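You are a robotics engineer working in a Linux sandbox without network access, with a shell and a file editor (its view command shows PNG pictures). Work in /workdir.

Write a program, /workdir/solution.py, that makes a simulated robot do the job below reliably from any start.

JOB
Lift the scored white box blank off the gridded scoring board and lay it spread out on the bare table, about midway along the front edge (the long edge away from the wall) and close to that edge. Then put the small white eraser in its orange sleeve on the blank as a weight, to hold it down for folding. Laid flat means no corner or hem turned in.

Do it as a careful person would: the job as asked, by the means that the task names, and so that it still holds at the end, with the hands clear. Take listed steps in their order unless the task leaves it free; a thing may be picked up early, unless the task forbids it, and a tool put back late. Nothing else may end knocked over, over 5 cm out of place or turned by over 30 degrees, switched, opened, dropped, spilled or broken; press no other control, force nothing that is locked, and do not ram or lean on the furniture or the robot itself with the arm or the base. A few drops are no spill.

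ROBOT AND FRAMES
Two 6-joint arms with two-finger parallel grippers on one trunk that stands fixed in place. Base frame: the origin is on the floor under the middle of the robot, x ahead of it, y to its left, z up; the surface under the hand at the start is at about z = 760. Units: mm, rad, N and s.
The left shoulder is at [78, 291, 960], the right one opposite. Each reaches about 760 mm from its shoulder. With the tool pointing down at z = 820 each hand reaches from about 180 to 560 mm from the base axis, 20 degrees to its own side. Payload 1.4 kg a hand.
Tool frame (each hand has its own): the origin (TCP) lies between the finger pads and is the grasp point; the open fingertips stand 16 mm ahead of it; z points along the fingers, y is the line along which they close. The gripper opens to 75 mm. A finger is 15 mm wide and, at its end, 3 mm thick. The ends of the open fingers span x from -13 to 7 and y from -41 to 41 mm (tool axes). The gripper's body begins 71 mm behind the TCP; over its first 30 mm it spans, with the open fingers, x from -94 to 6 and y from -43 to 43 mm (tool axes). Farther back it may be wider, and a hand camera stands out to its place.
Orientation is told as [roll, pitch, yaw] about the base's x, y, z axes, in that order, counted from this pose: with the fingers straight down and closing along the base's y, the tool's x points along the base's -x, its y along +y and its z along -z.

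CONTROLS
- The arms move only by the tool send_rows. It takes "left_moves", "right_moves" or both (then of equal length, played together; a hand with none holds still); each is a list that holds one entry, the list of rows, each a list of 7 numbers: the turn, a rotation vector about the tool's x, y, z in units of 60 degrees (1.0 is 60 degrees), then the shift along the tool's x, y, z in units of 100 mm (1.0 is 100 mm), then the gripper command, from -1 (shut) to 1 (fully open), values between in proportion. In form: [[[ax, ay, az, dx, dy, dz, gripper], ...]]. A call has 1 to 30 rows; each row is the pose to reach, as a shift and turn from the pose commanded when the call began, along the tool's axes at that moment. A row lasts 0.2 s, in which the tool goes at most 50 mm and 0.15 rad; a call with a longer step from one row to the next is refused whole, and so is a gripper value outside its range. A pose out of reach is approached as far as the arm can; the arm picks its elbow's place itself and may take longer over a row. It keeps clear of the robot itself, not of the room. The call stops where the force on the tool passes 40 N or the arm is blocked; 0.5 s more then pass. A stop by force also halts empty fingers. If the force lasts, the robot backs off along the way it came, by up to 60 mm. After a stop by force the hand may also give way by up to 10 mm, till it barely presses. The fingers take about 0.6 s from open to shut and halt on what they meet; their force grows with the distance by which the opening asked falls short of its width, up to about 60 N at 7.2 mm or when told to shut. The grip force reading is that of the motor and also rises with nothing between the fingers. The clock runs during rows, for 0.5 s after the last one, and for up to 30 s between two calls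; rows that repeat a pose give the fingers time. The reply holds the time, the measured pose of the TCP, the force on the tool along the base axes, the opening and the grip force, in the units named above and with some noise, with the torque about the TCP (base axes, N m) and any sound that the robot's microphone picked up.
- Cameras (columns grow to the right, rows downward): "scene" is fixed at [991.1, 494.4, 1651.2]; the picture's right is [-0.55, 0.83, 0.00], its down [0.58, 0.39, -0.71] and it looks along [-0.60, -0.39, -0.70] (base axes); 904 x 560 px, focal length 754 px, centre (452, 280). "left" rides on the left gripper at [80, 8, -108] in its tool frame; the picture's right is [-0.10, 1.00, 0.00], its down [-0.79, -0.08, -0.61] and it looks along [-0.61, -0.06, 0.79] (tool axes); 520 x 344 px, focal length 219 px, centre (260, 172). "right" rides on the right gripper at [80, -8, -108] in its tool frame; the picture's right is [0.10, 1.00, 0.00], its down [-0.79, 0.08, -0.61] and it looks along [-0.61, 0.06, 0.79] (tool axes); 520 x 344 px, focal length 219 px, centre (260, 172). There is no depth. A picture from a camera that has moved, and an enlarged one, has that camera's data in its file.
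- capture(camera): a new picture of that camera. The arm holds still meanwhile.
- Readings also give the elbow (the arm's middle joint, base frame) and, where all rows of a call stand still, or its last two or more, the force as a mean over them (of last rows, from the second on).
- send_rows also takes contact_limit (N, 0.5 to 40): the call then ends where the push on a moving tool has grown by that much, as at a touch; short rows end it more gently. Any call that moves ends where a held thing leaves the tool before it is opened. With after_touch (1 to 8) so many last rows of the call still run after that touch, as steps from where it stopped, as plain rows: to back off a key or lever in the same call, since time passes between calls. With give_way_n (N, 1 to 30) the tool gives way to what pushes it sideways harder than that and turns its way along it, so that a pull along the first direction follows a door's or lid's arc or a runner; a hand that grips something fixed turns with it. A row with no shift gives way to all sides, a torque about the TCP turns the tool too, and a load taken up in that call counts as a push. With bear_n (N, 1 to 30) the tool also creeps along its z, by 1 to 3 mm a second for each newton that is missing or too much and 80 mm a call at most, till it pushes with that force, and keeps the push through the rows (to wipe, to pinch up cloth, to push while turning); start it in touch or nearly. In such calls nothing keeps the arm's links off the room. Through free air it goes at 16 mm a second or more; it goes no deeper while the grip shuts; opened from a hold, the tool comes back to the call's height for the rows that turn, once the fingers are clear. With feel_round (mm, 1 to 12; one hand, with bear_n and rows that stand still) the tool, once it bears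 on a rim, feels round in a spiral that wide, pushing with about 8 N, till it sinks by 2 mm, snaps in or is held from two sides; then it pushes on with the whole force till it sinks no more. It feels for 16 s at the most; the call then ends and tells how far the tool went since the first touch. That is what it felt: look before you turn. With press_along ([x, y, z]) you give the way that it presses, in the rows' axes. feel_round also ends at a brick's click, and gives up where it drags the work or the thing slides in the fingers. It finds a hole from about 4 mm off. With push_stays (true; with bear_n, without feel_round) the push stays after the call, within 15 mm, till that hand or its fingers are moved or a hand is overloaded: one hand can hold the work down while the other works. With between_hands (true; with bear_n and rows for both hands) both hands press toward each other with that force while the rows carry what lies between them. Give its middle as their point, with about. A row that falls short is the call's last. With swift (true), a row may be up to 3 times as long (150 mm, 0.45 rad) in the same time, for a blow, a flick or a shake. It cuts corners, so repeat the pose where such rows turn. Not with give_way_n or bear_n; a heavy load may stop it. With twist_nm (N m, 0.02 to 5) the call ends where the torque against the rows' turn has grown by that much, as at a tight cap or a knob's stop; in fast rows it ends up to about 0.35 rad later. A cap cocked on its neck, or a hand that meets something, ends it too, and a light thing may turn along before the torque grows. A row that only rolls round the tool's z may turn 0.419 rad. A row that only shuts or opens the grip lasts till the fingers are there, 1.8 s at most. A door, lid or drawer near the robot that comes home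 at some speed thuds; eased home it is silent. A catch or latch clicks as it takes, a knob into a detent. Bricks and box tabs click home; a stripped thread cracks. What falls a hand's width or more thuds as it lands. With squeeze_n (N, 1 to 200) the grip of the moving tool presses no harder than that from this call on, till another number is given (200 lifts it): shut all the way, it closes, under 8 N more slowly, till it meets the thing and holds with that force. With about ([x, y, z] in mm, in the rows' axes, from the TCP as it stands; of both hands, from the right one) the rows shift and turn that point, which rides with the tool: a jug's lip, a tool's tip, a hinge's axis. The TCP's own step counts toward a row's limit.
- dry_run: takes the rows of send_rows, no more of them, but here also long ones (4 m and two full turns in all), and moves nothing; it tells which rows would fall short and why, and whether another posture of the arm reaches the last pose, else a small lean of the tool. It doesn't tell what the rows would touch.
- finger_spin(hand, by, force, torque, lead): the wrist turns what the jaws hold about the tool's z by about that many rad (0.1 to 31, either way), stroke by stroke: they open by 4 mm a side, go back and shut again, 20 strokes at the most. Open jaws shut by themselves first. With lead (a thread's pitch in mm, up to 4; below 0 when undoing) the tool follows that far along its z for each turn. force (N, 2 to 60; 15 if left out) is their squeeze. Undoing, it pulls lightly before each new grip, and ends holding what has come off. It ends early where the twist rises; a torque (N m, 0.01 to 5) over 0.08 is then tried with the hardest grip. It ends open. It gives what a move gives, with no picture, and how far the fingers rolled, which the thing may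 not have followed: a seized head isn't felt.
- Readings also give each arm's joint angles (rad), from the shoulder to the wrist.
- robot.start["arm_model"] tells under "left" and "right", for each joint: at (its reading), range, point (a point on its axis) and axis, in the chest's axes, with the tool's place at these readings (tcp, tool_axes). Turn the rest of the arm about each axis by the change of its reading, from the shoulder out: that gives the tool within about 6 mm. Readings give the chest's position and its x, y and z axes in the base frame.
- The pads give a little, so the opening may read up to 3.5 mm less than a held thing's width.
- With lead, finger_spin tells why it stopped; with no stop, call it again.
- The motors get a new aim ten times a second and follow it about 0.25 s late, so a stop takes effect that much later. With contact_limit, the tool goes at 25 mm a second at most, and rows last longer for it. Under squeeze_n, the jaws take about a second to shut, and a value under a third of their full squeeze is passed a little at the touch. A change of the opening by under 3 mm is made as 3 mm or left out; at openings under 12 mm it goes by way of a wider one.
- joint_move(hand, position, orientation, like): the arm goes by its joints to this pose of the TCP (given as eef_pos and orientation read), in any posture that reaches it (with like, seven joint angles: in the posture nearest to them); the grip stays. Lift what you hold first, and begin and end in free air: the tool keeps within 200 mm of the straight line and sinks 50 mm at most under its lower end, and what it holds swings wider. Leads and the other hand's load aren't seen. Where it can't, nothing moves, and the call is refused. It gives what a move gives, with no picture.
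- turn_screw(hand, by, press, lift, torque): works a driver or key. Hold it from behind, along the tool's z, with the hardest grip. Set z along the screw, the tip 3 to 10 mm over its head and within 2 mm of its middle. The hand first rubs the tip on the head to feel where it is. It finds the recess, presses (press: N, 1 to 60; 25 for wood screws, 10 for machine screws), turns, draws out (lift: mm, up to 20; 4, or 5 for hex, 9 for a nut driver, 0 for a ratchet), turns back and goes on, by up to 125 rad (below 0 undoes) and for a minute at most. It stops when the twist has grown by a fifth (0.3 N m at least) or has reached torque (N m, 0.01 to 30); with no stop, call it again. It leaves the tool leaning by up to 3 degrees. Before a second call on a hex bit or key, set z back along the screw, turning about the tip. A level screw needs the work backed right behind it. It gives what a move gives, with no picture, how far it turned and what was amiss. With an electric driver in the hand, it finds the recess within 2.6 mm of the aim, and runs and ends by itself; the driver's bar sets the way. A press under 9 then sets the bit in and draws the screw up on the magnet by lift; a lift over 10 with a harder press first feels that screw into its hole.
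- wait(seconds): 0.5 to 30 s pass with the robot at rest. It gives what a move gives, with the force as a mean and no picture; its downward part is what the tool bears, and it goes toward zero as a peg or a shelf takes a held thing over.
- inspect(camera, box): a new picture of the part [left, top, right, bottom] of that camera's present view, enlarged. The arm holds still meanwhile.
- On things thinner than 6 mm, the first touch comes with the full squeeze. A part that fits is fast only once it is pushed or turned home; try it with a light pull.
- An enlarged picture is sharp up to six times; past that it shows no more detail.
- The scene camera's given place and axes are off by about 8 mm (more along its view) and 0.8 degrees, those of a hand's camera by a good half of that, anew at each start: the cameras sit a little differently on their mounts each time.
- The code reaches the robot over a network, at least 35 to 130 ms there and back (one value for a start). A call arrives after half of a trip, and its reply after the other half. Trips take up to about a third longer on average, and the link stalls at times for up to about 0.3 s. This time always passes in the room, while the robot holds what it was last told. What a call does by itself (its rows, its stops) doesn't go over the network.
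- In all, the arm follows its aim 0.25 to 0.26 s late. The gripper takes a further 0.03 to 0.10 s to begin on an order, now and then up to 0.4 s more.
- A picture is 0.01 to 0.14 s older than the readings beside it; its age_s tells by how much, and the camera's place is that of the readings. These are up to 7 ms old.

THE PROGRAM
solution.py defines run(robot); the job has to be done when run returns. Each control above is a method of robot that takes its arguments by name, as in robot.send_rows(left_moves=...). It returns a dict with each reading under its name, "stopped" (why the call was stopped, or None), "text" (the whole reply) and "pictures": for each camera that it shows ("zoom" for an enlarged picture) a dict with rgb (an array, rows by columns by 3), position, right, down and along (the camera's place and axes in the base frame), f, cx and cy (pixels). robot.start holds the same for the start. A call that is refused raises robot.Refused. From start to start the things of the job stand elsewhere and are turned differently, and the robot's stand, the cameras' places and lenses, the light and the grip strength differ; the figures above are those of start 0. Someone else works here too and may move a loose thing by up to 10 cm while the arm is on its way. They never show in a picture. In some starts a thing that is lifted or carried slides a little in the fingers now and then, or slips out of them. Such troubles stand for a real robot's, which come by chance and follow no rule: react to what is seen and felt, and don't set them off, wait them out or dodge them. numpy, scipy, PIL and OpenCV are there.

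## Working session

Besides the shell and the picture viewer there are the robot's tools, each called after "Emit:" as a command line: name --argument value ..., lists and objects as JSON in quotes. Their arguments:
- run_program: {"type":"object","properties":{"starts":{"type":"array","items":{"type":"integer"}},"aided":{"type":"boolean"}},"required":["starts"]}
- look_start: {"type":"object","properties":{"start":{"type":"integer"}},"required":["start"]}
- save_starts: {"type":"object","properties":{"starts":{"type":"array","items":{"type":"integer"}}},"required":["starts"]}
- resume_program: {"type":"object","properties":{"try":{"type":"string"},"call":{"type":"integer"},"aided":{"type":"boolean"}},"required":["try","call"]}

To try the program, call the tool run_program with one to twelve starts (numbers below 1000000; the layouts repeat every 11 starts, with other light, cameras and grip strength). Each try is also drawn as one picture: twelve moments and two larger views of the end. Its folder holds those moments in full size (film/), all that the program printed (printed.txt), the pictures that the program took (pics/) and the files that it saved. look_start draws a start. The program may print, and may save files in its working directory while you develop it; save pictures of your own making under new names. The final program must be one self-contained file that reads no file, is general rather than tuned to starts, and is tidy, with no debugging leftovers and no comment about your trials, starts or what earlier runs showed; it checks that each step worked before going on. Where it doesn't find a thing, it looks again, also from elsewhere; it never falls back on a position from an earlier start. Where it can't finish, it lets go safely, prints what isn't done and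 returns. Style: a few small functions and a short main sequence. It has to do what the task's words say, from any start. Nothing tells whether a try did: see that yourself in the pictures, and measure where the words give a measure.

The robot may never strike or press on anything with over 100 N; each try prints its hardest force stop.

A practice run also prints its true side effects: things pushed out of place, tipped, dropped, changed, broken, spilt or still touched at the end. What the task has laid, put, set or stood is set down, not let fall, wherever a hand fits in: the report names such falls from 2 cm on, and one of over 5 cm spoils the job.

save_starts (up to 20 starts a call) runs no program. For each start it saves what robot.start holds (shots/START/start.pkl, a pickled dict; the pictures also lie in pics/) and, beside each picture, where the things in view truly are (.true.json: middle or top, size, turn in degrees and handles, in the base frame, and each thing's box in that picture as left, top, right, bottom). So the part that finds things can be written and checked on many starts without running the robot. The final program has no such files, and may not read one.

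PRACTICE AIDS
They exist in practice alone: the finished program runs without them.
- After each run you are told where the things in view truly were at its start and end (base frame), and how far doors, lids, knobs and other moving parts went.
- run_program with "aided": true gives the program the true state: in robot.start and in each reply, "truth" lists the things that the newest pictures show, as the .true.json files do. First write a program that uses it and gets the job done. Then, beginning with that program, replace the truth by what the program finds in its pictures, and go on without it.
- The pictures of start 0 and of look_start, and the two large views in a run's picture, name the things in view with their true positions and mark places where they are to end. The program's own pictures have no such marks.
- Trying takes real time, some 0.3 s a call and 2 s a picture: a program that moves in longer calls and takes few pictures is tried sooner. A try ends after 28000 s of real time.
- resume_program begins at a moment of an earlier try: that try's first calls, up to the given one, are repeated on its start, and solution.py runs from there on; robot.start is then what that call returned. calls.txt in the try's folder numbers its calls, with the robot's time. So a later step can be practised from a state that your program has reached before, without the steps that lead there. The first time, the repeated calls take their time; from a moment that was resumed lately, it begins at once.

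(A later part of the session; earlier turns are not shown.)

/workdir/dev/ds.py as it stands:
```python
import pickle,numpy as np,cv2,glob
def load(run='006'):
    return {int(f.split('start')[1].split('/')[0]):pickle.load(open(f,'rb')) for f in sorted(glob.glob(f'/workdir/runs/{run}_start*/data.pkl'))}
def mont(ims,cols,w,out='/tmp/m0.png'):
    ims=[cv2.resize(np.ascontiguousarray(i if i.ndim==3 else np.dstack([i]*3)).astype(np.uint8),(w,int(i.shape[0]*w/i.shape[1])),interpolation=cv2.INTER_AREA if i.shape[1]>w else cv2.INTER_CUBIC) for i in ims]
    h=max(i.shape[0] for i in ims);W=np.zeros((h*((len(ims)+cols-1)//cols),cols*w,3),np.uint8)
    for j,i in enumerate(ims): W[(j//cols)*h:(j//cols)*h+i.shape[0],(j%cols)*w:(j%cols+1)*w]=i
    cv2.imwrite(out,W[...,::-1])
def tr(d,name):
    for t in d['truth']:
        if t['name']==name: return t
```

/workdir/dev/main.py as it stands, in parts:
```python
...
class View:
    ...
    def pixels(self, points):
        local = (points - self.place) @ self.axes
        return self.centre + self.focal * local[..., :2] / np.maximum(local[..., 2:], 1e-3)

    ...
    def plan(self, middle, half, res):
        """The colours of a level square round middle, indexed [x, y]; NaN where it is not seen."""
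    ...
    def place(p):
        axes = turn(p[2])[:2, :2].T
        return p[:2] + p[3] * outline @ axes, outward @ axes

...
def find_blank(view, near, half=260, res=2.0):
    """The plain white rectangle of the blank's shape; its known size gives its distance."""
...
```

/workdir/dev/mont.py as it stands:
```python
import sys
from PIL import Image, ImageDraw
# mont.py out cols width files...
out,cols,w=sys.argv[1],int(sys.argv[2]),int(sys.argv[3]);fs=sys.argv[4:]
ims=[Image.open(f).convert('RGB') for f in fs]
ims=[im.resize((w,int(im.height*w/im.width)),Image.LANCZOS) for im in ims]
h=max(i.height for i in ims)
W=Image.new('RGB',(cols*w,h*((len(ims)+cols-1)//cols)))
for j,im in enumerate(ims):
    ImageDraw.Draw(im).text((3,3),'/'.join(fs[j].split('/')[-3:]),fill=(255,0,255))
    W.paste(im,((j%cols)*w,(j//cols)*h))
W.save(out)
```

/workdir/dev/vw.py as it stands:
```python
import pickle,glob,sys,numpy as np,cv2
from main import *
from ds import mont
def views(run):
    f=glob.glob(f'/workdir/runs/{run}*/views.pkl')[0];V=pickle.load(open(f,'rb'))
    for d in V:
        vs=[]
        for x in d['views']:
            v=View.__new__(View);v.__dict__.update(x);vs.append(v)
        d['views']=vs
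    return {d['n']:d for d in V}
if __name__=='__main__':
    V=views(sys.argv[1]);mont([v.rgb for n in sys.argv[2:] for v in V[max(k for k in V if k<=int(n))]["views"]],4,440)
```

Emit:
run_program --starts '[22,24,29]' --aided true

```text
start 22: the program ran to its end; ended at 122 s after 91 calls; force stops 0; side effects: eraser was let fall 5 cm into its place; picture: runs/009_start22/film.png
truly, at the start (base frame, mm): white box blank middle [720.0, 32.0, 779.0], its own corners [[600.0, 64.0, 779.0], [630.0, -52.0, 779.0], [839.0, 0.0, 779.0], [810.0, 117.0, 779.0]], 100% lying open; table front strip top [355.0, 0.0, 760.0], turned -90.0 degrees; eraser middle [507.0, 287.0, 766.0], turned 5.0 degrees; swing-out ruler middle [569.0, -162.0, 773.0], turned to 0.0 degrees (shut 88.0, open 0.0); grid sheet middle [648.0, 1.0, 760.0], its own corners [[508.0, 217.0, 760.0], [508.0, -215.0, 760.0], [788.0, -215.0, 760.0], [788.0, 217.0, 760.0]], 100% lying open; orange box blank middle [615.0, 385.0, 760.0], its own corners [[510.0, 451.0, 761.0], [504.0, 330.0, 761.0], [720.0, 319.0, 761.0], [726.0, 439.0, 761.0]], 100% lying open; folded paper slip middle [667.0, -301.0, 769.0], its own corners [[624.0, -282.0, 762.0], [659.0, -348.0, 762.0], [661.0, -347.0, 763.0], [626.0, -281.0, 763.0]], 52% lying open; pulpboard coaster middle [535.0, -440.0, 761.0], turned -88.0 degrees
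truly, at the end (base frame, mm): white box blank middle [322.0, 0.0, 760.0], its own corners [[254.0, -103.0, 760.0], [374.0, -112.0, 760.0], [389.0, 104.0, 760.0], [269.0, 112.0, 760.0]], 100% lying open; table front strip top [355.0, 0.0, 760.0], turned -90.0 degrees; eraser middle [331.0, 26.0, 766.0], turned -82.0 degrees; pulpboard coaster middle [535.0, -440.0, 761.0], turned -88.0 degrees; note card middle [532.0, -585.0, 760.0], its own corners [[497.0, -520.0, 760.0], [490.0, -647.0, 760.0], [567.0, -651.0, 760.0], [573.0, -524.0, 760.0]], 100% lying open; orange box blank middle [615.0, 385.0, 760.0], its own corners [[510.0, 451.0, 761.0], [504.0, 330.0, 761.0], [720.0, 319.0, 761.0], [726.0, 439.0, 761.0]], 100% lying open; rubber stamp middle [622.0, -455.0, 773.0], turned -81.0 degrees; rubber stamp middle [607.0, -538.0, 773.0], turned -111.0 degrees; scored card base middle [610.0, 545.0, 760.0], its own corners [[500.0, 611.0, 761.0], [505.0, 471.0, 761.0], [720.0, 479.0, 761.0], [716.0, 618.0, 761.0]], 100% lying open; swing-out ruler middle [569.0, -162.0, 773.0], turned to -0.0 degrees (shut 88.0, open 0.0); paper offcut middle [655.0, -321.0, 760.0], its own corners [[591.0, -316.0, 760.0], [629.0, -380.0, 760.0], [719.0, -326.0, 760.0], [681.0, -262.0, 760.0]], 100% lying open; folded scrap paper middle [663.0, -312.0, 763.0], its own corners [[604.0, -289.0, 760.0], [656.0, -375.0, 760.0], [656.0, -374.0, 761.0], [605.0, -289.0, 761.0]], 51% lying open; folded paper slip middle [667.0, -301.0, 769.0], its own corners [[624.0, -282.0, 762.0], [659.0, -348.0, 762.0], [661.0, -347.0, 763.0], [626.0, -281.0, 763.0]], 52% lying open
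truly, parts that move: swing-out ruler turns from 88 (shut) to 0 (open) degrees: 0 at the start, 0 to 0 on the way, -0 at the end; clear guide rail turns from 0 (shut) to 92 (open) degrees: 91 at the start, 91 to 91 on the way, 91 at the end; scoring slider slides from 0 (shut) to 305 (open) mm: 0 at the start, 0 to 0 on the way, 0 at the end; scoring button slides from 0 (shut) to 2 (open) mm: -0 at the start, -0 to -0 on the way, -0 at the end; punch lever turns from 0 (shut) to 8 (open) degrees: -0 at the start, -0 to -0 on the way, -0 at the end
Done

start 24: the program ran to its end; ended at 149 s after 117 calls; force stops 0; side effects: none; picture: runs/009_start24/film.png
truly, at the start (base frame, mm): white box blank middle [620.0, 32.0, 779.0], its own corners [[500.0, 64.0, 779.0], [530.0, -52.0, 779.0], [739.0, 0.0, 779.0], [710.0, 117.0, 779.0]], 100% lying open; table front strip top [255.0, 0.0, 760.0], turned -90.0 degrees; eraser middle [385.0, 333.0, 766.0], turned 98.0 degrees; swing-out ruler middle [469.0, -162.0, 773.0], turned to 0.0 degrees (shut 88.0, open 0.0); orange box blank middle [515.0, 385.0, 760.0], its own corners [[410.0, 451.0, 761.0], [404.0, 330.0, 761.0], [620.0, 319.0, 761.0], [626.0, 439.0, 761.0]], 100% lying open; clear guide rail middle [617.0, 148.0, 813.0], turned to 91.0 degrees (shut 0.0, open 92.0); grid sheet middle [548.0, 1.0, 760.0], its own corners [[408.0, 217.0, 760.0], [408.0, -215.0, 760.0], [688.0, -215.0, 760.0], [688.0, 217.0, 760.0]], 100% lying open; scoring board middle [616.0, 33.0, 774.0], turned -90.0 degrees; scored card base middle [510.0, 545.0, 760.0], its own corners [[400.0, 611.0, 761.0], [405.0, 471.0, 761.0], [620.0, 479.0, 761.0], [616.0, 618.0, 761.0]], 100% lying open
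truly, at the end (base frame, mm): white box blank middle [215.0, 15.0, 760.0], its own corners [[158.0, -95.0, 760.0], [278.0, -92.0, 760.0], [273.0, 124.0, 760.0], [153.0, 121.0, 760.0]], 100% lying open; table front strip top [255.0, 0.0, 760.0], turned -90.0 degrees; eraser middle [225.0, 9.0, 766.0], turned -53.0 degrees; pulpboard coaster middle [435.0, -440.0, 761.0], turned -88.0 degrees; rubber stamp middle [522.0, -455.0, 773.0], turned -81.0 degrees; orange box blank middle [514.0, 383.0, 760.0], its own corners [[410.0, 450.0, 761.0], [403.0, 329.0, 761.0], [618.0, 316.0, 761.0], [625.0, 437.0, 761.0]], 100% lying open; note card middle [432.0, -585.0, 760.0], its own corners [[397.0, -520.0, 760.0], [390.0, -647.0, 760.0], [467.0, -651.0, 760.0], [473.0, -524.0, 760.0]], 100% lying open; rubber stamp middle [507.0, -538.0, 773.0], turned -111.0 degrees; scored card base middle [510.0, 545.0, 760.0], its own corners [[400.0, 611.0, 761.0], [405.0, 471.0, 761.0], [620.0, 479.0, 761.0], [616.0, 618.0, 761.0]], 100% lying open; paper offcut middle [555.0, -321.0, 760.0], its own corners [[491.0, -316.0, 760.0], [529.0, -380.0, 760.0], [619.0, -326.0, 760.0], [581.0, -262.0, 760.0]], 100% lying open; folded scrap paper middle [563.0, -312.0, 763.0], its own corners [[504.0, -289.0, 760.0], [556.0, -375.0, 760.0], [556.0, -374.0, 761.0], [505.0, -289.0, 761.0]], 51% lying open; folded paper slip middle [567.0, -301.0, 769.0], its own corners [[524.0, -282.0, 762.0], [559.0, -348.0, 762.0], [561.0, -347.0, 763.0], [526.0, -281.0, 763.0]], 52% lying open; swing-out ruler middle [469.0, -162.0, 773.0], turned to -0.0 degrees (shut 88.0, open 0.0); orange ink pad lid middle [608.0, -480.0, 776.0], turned to -0.0 degrees (shut 0.0, open 150.0); orange ink pad middle [610.0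, -480.0, 767.0], turned -90.0 degrees; rubber stamp middle [528.0, -635.0, 773.0], turned -62.0 degrees
truly, parts that move: swing-out ruler turns from 88 (shut) to 0 (open) degrees: 0 at the start, 0 to 0 on the way, -0 at the end; clear guide rail turns from 0 (shut) to 92 (open) degrees: 91 at the start, 91 to 91 on the way, 91 at the end; black ink pad lid turns from 0 (shut) to 150 (open) degrees: -0 at the start, -0 to -0 on the way, -0 at the end; orange ink pad lid turns from 0 (shut) to 150 (open) degrees: -0 at the start, -0 to -0 on the way, -0 at the end; scoring slider slides from 0 (shut) to 305 (open) mm: 0 at the start, 0 to 0 on the way, 0 at the end; scoring button slides from 0 (shut) to 2 (open) mm: -0 at the start, -0 to -0 on the way, -0 at the end
Done

start 29: the program ran to its end; ended at 163 s after 146 calls; force stops 0; side effects: none; picture: runs/009_start29/film.png
truly, at the start (base frame, mm): white box blank middle [670.0, 33.0, 779.0], its own corners [[550.0, 65.0, 779.0], [580.0, -52.0, 779.0], [789.0, 1.0, 779.0], [760.0, 118.0, 779.0]], 100% lying open; table front strip top [305.0, 0.0, 760.0], turned -90.0 degrees; eraser middle [630.0, 246.0, 766.0], turned -32.0 degrees; swing-out ruler middle [519.0, -162.0, 773.0], turned to 0.0 degrees (shut 88.0, open 0.0); grid sheet middle [598.0, 1.0, 760.0], its own corners [[458.0, 217.0, 760.0], [458.0, -215.0, 760.0], [738.0, -215.0, 760.0], [738.0, 217.0, 760.0]], 100% lying open; clear guide rail middle [667.0, 149.0, 813.0], turned to 91.0 degrees (shut 0.0, open 92.0); orange box blank middle [565.0, 385.0, 760.0], its own corners [[460.0, 451.0, 761.0], [454.0, 330.0, 761.0], [670.0, 319.0, 761.0], [676.0, 440.0, 761.0]], 100% lying open; scoring board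 middle [666.0, 33.0, 774.0], turned -90.0 degrees
truly, at the end (base frame, mm): white box blank middle [300.0, -19.0, 760.0], its own corners [[222.0, -115.0, 760.0], [341.0, -136.0, 760.0], [379.0, 77.0, 760.0], [260.0, 98.0, 760.0]], 100% lying open; table front strip top [305.0, 0.0, 760.0], turned -90.0 degrees; eraser middle [285.0, -21.0, 766.0], turned -89.0 degrees; pulpboard coaster middle [485.0, -440.0, 761.0], turned -88.0 degrees; note card middle [482.0, -585.0, 760.0], its own corners [[447.0, -520.0, 760.0], [441.0, -646.0, 760.0], [517.0, -650.0, 760.0], [523.0, -524.0, 760.0]], 100% lying open; orange box blank middle [565.0, 385.0, 760.0], its own corners [[460.0, 451.0, 761.0], [454.0, 330.0, 761.0], [670.0, 319.0, 761.0], [676.0, 440.0, 761.0]], 100% lying open; rubber stamp middle [572.0, -455.0, 773.0], turned -81.0 degrees; scored card base middle [560.0, 545.0, 760.0], its own corners [[450.0, 611.0, 761.0], [455.0, 471.0, 761.0], [670.0, 479.0, 761.0], [665.0, 619.0, 761.0]], 100% lying open; swing-out ruler middle [519.0, -162.0, 773.0], turned to 0.0 degrees (shut 88.0, open 0.0); paper offcut middle [605.0, -321.0, 760.0], its own corners [[541.0, -316.0, 760.0], [579.0, -380.0, 760.0], [669.0, -326.0, 760.0], [631.0, -262.0, 760.0]], 100% lying open; folded scrap paper middle [614.0, -312.0, 763.0], its own corners [[554.0, -289.0, 760.0], [606.0, -375.0, 760.0], [606.0, -374.0, 761.0], [555.0, -289.0, 761.0]], 51% lying open; folded paper slip middle [617.0, -301.0, 769.0], its own corners [[574.0, -281.0, 762.0], [609.0, -348.0, 762.0], [611.0, -347.0, 763.0], [576.0, -281.0, 763.0]], 52% lying open; bone folder middle [350.0, 742.0, 763.0], turned -90.0 degrees; rubber stamp middle [578.0, -635.0, 773.0], turned -62.0 degrees; orange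 ink pad lid middle [658.0, -480.0, 776.0], turned to -0.0 degrees (shut 0.0, open 150.0); orange ink pad middle [660.0, -480.0, 767.0], turned -90.0 degrees
truly, parts that move: swing-out ruler turns from 88 (shut) to 0 (open) degrees: 0 at the start, 0 to 0 on the way, 0 at the end; clear guide rail turns from 0 (shut) to 92 (open) degrees: 91 at the start, 91 to 91 on the way, 91 at the end; scoring slider slides from 0 (shut) to 305 (open) mm: 0 at the start, 0 to 0 on the way, 0 at the end; scoring button slides from 0 (shut) to 2 (open) mm: -0 at the start, -0 to -0 on the way, -0 at the end; punch lever turns from 0 (shut) to 8 (open) degrees: -0 at the start, -0 to -0 on the way, -0 at the end; punch ram slides from 0 (shut) to 11 (open) mm: -0 at the start, -0 to -0 on the way, -0 at the end; orange ink pad lid turns from 0 (shut) to 150 (open) degrees: -0 at the start, -0 to -0 on the way, -0 at the end
Done
```

```bash
cd /workdir; for d in runs/009*; do echo == $d; cut -c1-210 $d/log.txt | head -45; done
```

```text
== runs/009_start22
t[0,3,-1] 3 find_table_corner (238.0,890.0)  
t[1,1,1] 6 find_table_corner (230.0,-902.0)  
7 survey_table (234.0,-6.0) @[303,402,983] lag[3,2,3] w75.0 
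t[-1,0,1] 11 look_for_blank (F([718, 32, 785],14,0.95),V) @[564,-63,980] lag[1,3,12] w0.0  B[720, 32, 779] 14 z[779, 779, 779, 779] E[507, 287, 766] 5
11 find_rim -52.3  
21 touch_down None @[688,26,795] lag[7,2,22] w0.0 
24 slide 786.2 @[679,-44,836] lag[-3,4,-7] w0.0 
t[-1,0,1] 28 look_for_blank (F([720, -24, 787],17,0.97),V) @[569,-76,963] lag[1,1,-6] w0.0  B[721, -24, 779] 18 z[779, 778, 779, 779] E[507, 287, 766] 5
28 find_rim -53.2  
38 pinch_blank 47.2 @[696,-75,817] lag[-1,2,-11] w1.2 
50 touch_down None @[383,-64,782] lag[0,2,13] w24.0 
52 release_blank [346,8,770] @[414,-120,795] lag[0,3,4] w24.3 
  TEXT 53 time: 72.0 | left_eef_pos: [301.4, 400.8, 981.2] | left_orientation: [0.007, -0.093, 0.0] | left_ft_force: [0.3, -0.4, 0.7] | left_torque: [0.04, 0.02, -0.01] | left_grip_width: 75.0 | left_grasp_forc
t[-2,0,1] 56 look_for_blank (F([320, 2, 767],86,0.95),V) @[347,-82,1002] lag[1,1,-1] w74.7  B[322, 0, 760] 86 z[760, 760, 760, 760] E[507, 287, 766] 5
t[2,1,-2] 60 see_eraser F([499, 280, 772],4,0.90) @[424,326,975] lag[-1,1,1] w75.0  B[322, 0, 760] 86 z[760, 760, 760, 760] E[507, 287, 766] 5
60 eraser_grip (4,90) @[424,326,975] lag[-1,1,1] w75.0 
t[4,-1,0] 63 see_eraser F([506, 284, 772],8,0.94) @[499,280,854] lag[-1,1,2] w56.1  B[322, 0, 760] 86 z[760, 760, 760, 760] E[507, 287, 766] 5
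73 touch_down None @[509,284,776] lag[4,0,15] w56.1 
t[4,1,-2] 78 see_eraser F([505, 283, 770],4,0.96) @[505,284,778] lag[-1,0,-4] w56.1  B[322, 0, 760] 86 z[760, 760, 760, 760] E[507, 287, 766] 5
79 take_eraser 90 @[504,284,780] lag[-2,0,-2] w21.3 
  STOP call 82 stopped in row 15 (left hand): the held thing left the tool; the commanded pose is now the measured one
82 put_eraser None @[320,3,838] lag[0,0,0] w0.0 
84 release_eraser [318,6,772] @[318,6,893] lag[-1,2,-8] w47.7 
t[-2,0,1] 88 look_for_blank (F([319, 2, 768],86,0.82),V) @[329,-99,994] lag[0,-2,1] w74.7  B[322, 0, 760] 86 z[760, 760, 760, 760] E[331, 26, 766] -82
== runs/009_start24
t[-1,-2,0] 3 find_table_corner (134.0,894.0)  
t[0,-5,-1] 6 find_table_corner (134.0,-882.0)  
7 survey_table (134.0,6.0) @[302,402,983] lag[2,2,3] w75.0 
t[3,-1,1] 11 look_for_blank (F([632, 34, 768],14,0.94),V) @[465,-54,975] lag[2,0,6] w0.0  B[620, 32, 779] 14 z[779, 779, 779, 779] E[385, 333, 766] 98
11 find_rim -50.0  
23 touch_down None @[606,31,777] lag[7,3,21] w0.0 
26 slide 768.3 @[596,-41,821] lag[-1,2,-5] w0.0 
t[3,-2,1] 30 look_for_blank (F([636, -25, 767],17,0.96),V) @[485,-74,970] lag[4,2,1] w0.0  B[624, -26, 779] 18 z[779, 778, 779, 779] E[385, 333, 766] 98
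30 find_rim -51.9  
38 pinch_blank 62.0 @[611,-78,794] lag[-3,1,-11] w1.3 
50 touch_down None @[298,-62,781] lag[0,2,12] w24.1 
52 release_blank [257,6,770] @[334,-117,794] lag[1,2,3] w24.3 
t[3,-1,-2] 56 look_for_blank (F([263, -10, 763],64,0.88),V) @[260,-80,1002] lag[3,5,-1] w75.0  B[255, -3, 760] 64 z[760, 760, 760, 760] E[385, 333, 766] 98
t[0,-1,1] 60 see_eraser F([386, 335, 772],100,0.91) @[373,286,1005] lag[0,0,0] w75.0  B[255, -3, 760] 64 z[760, 760, 760, 760] E[385, 333, 766] 98
60 eraser_grip (100,90) @[373,286,1005] lag[0,0,0] w75.0 
t[-2,-2,3] 63 see_eraser F([393, 330, 772],100,0.95) @[388,335,856] lag[2,0,4] w56.0  B[255, -3, 760] 64 z[760, 760, 760, 760] E[385, 333, 766] 98
73 touch_down None @[396,330,774] lag[5,0,18] w55.8 
t[-2,-3,-7] 78 see_eraser F([391, 336, 768],92,0.92) @[390,330,777] lag[-1,-1,-3] w56.0  B[255, -3, 760] 64 z[760, 760, 760, 760] E[385, 333, 766] 98
79 take_eraser 90 @[389,330,779] lag[-2,0,-2] w21.3 
84 put_eraser None @[263,-10,809] lag[2,-1,4] w21.3 
90 touch_down None @[263,-12,786] lag[2,-2,12] w21.3 
92 release_eraser [261,-7,772] @[261,-7,830] lag[0,3,-7] w48.4 
t[2,-1,-2] 97 look_for_blank (F([266, -10, 763],64,0.83),V) @[228,-85,993] lag[0,0,0] w75.0  B[255, -3, 760] 64 z[760, 760, 760, 760] E[262, -14, 766] -82
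107 touch_down None @[267,-9,788] lag[1,3,21] w0.0 
110 slide 772.5 @[213,-2,832] lag[2,-3,-5] w0.0 
t[3,-1,-2] 114 look_for_blank (F([226, 8, 763],-89,0.84),V) @[231,-81,992] lag[2,3,-1] w75.0  B[215, 15, 760] 91 z[760, 760, 760, 760] E[225, 9, 766] -53
== runs/009_start29
t[1,-4,0] 3 find_table_corner (182.0,882.0)  
t[0,4,0] 6 find_table_corner (190.0,-906.0)  
7 survey_table (186.0,-12.0) @[303,402,982] lag[3,2,2] w75.0 
t[-3,3,-2] 11 look_for_blank (F([670, 32, 801],14,0.93),V) @[518,-71,981] lag[3,1,12] w0.0  B[670, 33, 779] 14 z[779, 779, 779, 779] E[630, 246, 766] -32
11 find_rim -52.1  
22 touch_down None @[640,26,810] lag[5,2,20] w0.0 
25 slide 801.9 @[632,-45,853] lag[-2,1,-7] w0.0 
t[-3,3,-2] 29 look_for_blank (F([674, -26, 802],15,0.95),V) @[520,-76,967] lag[0,1,-2] w0.0  B[673, -26, 779] 15 z[779, 777, 779, 779] E[630, 246, 766] -32
29 find_rim -52.1  
39 pinch_blank 59.7 @[649,-78,831] lag[-1,1,-12] w1.1 
50 touch_down None @[352,-77,784] lag[1,2,10] w23.8 
52 release_blank [311,-8,770] @[393,-132,793] lag[8,3,-3] w24.0 
  TEXT 53 time: 66.5 | left_eef_pos: [300.6, 401.0, 979.4] | left_orientation: [0.004, -0.091, 0.004] | left_ft_force: [0.7, -0.4, -0.2] | left_torque: [0.05, 0.01, 0.02] | left_grip_width: 75.0 | left_grasp_fo
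t[-5,1,1] 56 look_for_blank (F([284, -4, 758],79,0.84),V) @[313,-98,1008] lag[2,1,5] w74.8  B[295, -19, 760] 79 z[760, 760, 760, 760] E[630, 246, 766] -32
t[0,-4,1] 60 see_eraser F([639, 253, 772],328,0.75) @[424,268,1007] lag[-2,0,2] w75.0  B[295, -19, 760] 79 z[760, 760, 760, 760] E[630, 246, 766] -32
60 eraser_grip (-32,60) @[424,268,1007] lag[-2,0,2] w75.0 
t[-1,-3,0] 63 see_eraser F([629, 246, 772],328,0.83) @[621,263,855] lag[0,-1,9] w56.1  B[295, -19, 760] 79 z[760, 760, 760, 760] E[630, 246, 766] -32
76 touch_down None @[624,250,772] lag[2,0,17] w55.9 
t[0,-3,2] 83 see_eraser F([634, 240, 769],332,0.85) @[619,250,775] lag[-3,1,-10] w56.1  B[295, -19, 760] 79 z[760, 760, 760, 760] E[630, 246, 766] -32
96 touch_down None @[623,246,772] lag[1,2,14] w55.9 
t[-1,-3,0] 104 see_eraser F([634, 240, 769],328,0.84) @[618,245,774] lag[-4,1,-13] w56.1  B[295, -19, 760] 79 z[760, 760, 760, 760] E[630, 246, 766] -32
117 touch_down None @[629,244,772] lag[3,-1,15] w55.9 
t[0,-4,3] 123 see_eraser F([634, 239, 768],332,0.84) @[625,244,774] lag[-1,0,-7] w56.1  B[295, -19, 760] 79 z[760, 760, 760, 760] E[630, 246, 766] -32
124 take_eraser 60 @[624,245,776] lag[-2,1,-5] w20.9 
129 put_eraser None @[284,-4,806] lag[3,1,3] w20.9 
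136 touch_down None @[287,-8,778] lag[5,-3,11] w20.9 
138 release_eraser [279,-2,772] @[279,-2,824] lag[-2,2,-6] w48.0 
t[-5,1,1] 143 look_for_blank (F([286, -3, 758],80,0.80),V) @[282,-104,993] lag[0,-1,0] w74.8  B[300, -19, 760] 80 z[760, 760, 760, 760] E[285, -21, 766] -89
```

```bash
cd /workdir/dev
cat > /tmp/t.py <<'E'
import sys,time;sys.path.insert(0,'/workdir/dev')
from vw import *
ims=[];i2=[]
for r,ns in (('009_start22',(56,88)),('009_start24',(56,114)),('009_start29',(56,143))):
    V=views(r)
    for n in ns:
        v=V[n]['views'][0];ims.append(v.rgb);b=find_blank(v,V[n]['target']);top=np.nan_to_num(v.plan(b.middle,200,2.))+4
        w=(top[...,0]>1.5*top[...,1])&(top[...,1]<0.27*np.percentile(v.rgb[...,1],98))
        i2.append(np.vstack([top[::-1,::-1][50:],np.dstack([w[::-1,::-1][50:]*255]*3)]))
mont(ims,3,520,'/tmp/m0.png');mont(i2,6,260,'/tmp/m1.png')
a,b=cv2.imread('/tmp/m0.png'),cv2.imread('/tmp/m1.png');cv2.imwrite('/tmp/m0.png',np.vstack([a,b]))
E
python /tmp/t.py
```

```text
(no output)
```

View /tmp/m0.png

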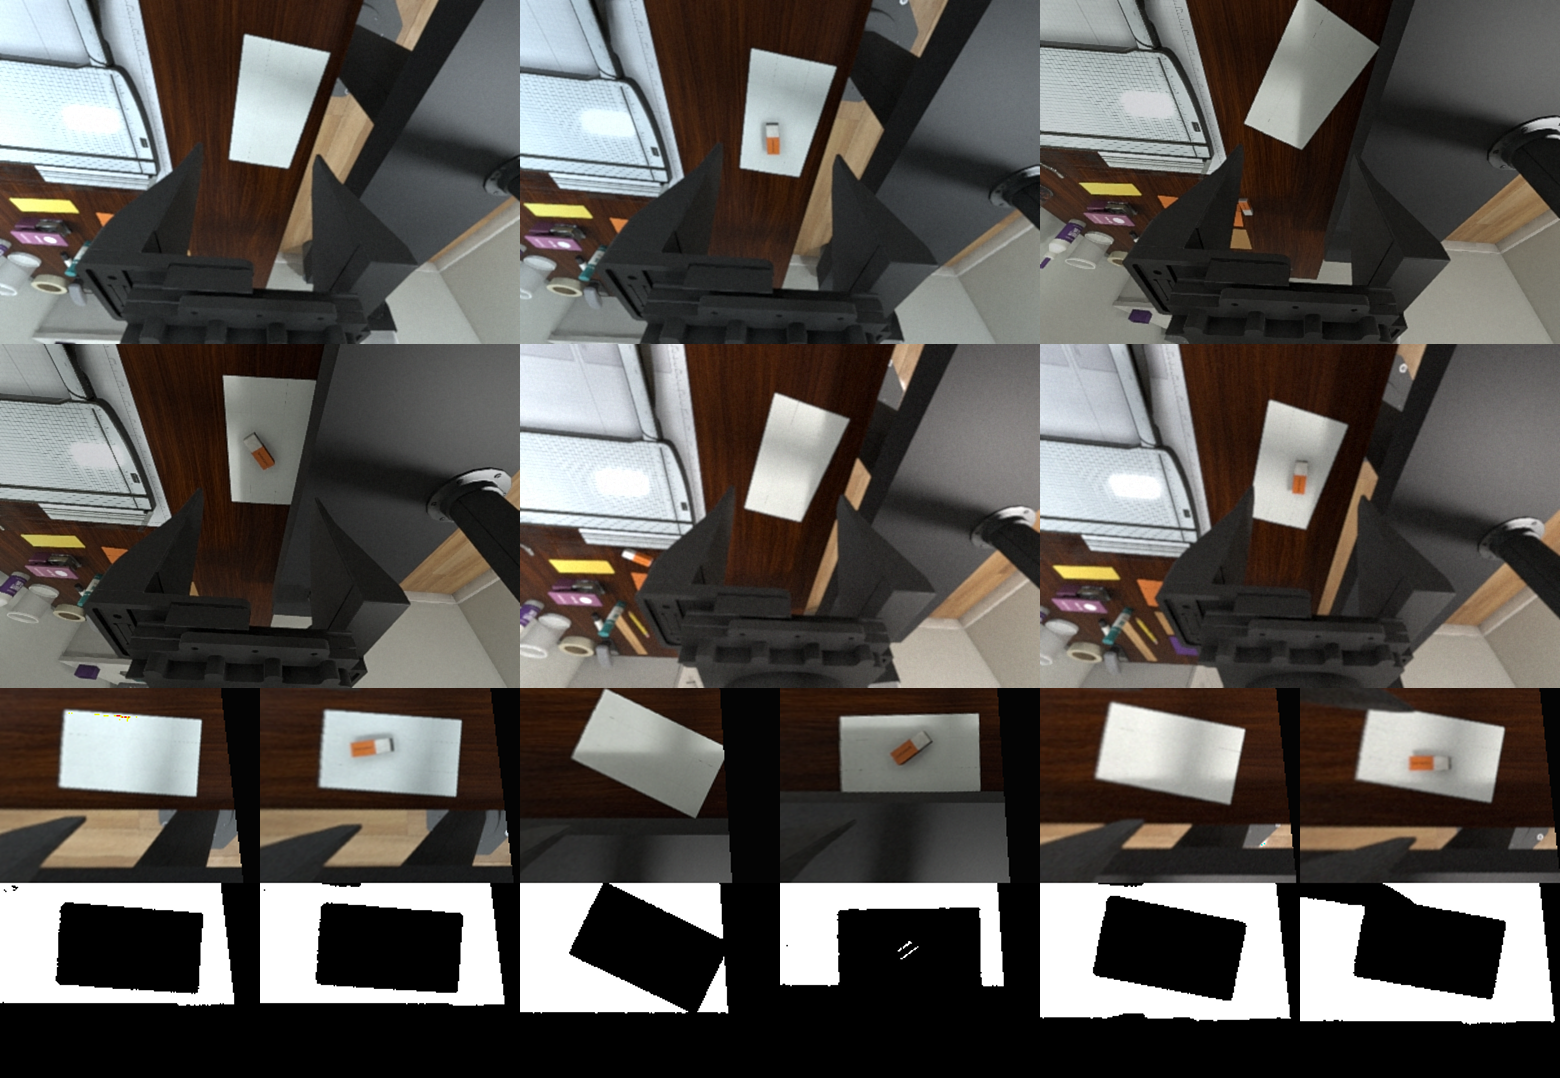

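```bash
cd /workdir/dev; cat > /tmp/t.py <<'E'
import sys,time;sys.path.insert(0,'/workdir/dev')
from vw import *
ims=[]
for r,ns in (('009_start22',(56,88)),('009_start24',(56,97,114)),('009_start29',(56,143))):
    V=views(r)
    for n in ns:
        v=V[n]['views'][0];print(r,n,v.place.round())
        xs=np.arange(60,260,.5);ys=np.arange(-60,0,.5)
        P=np.stack(np.meshgrid(xs,ys,[760.],indexing='ij'),-1)[:,:,0];m=v.pixels(P).astype(np.float32)
        im=cv2.remap(v.rgb,m[...,0],m[...,1],cv2.INTER_LINEAR);im=(255*(im/255.)**.5).astype(np.uint8)
        for x in range(60,260,20): im[int((x-60)*2),:15]=(255,0,0) if x%100 else (0,255,0)
        ims.append(im)
mont(ims,7,150)
E
python /tmp/t.py; python mont.py /tmp/m1.png 2 525 ../runs/009_start24/film/0[45]*.png; python -c "
import cv2,numpy as np
a,b=cv2.imread('/tmp/m0.png'),cv2.imread('/tmp/m1.png');cv2.imwrite('/tmp/m0.png',np.vstack([a,b]))"
```

```text
009_start22 56 [ 355. -168. 1104.]
009_start22 88 [ 337. -184. 1096.]
009_start24 56 [ 261. -176. 1096.]
009_start24 97 [ 230. -179. 1088.]
009_start24 114 [ 232. -175. 1088.]
009_start29 56 [ 322. -178. 1114.]
009_start29 143 [ 290. -183. 1100.]
```

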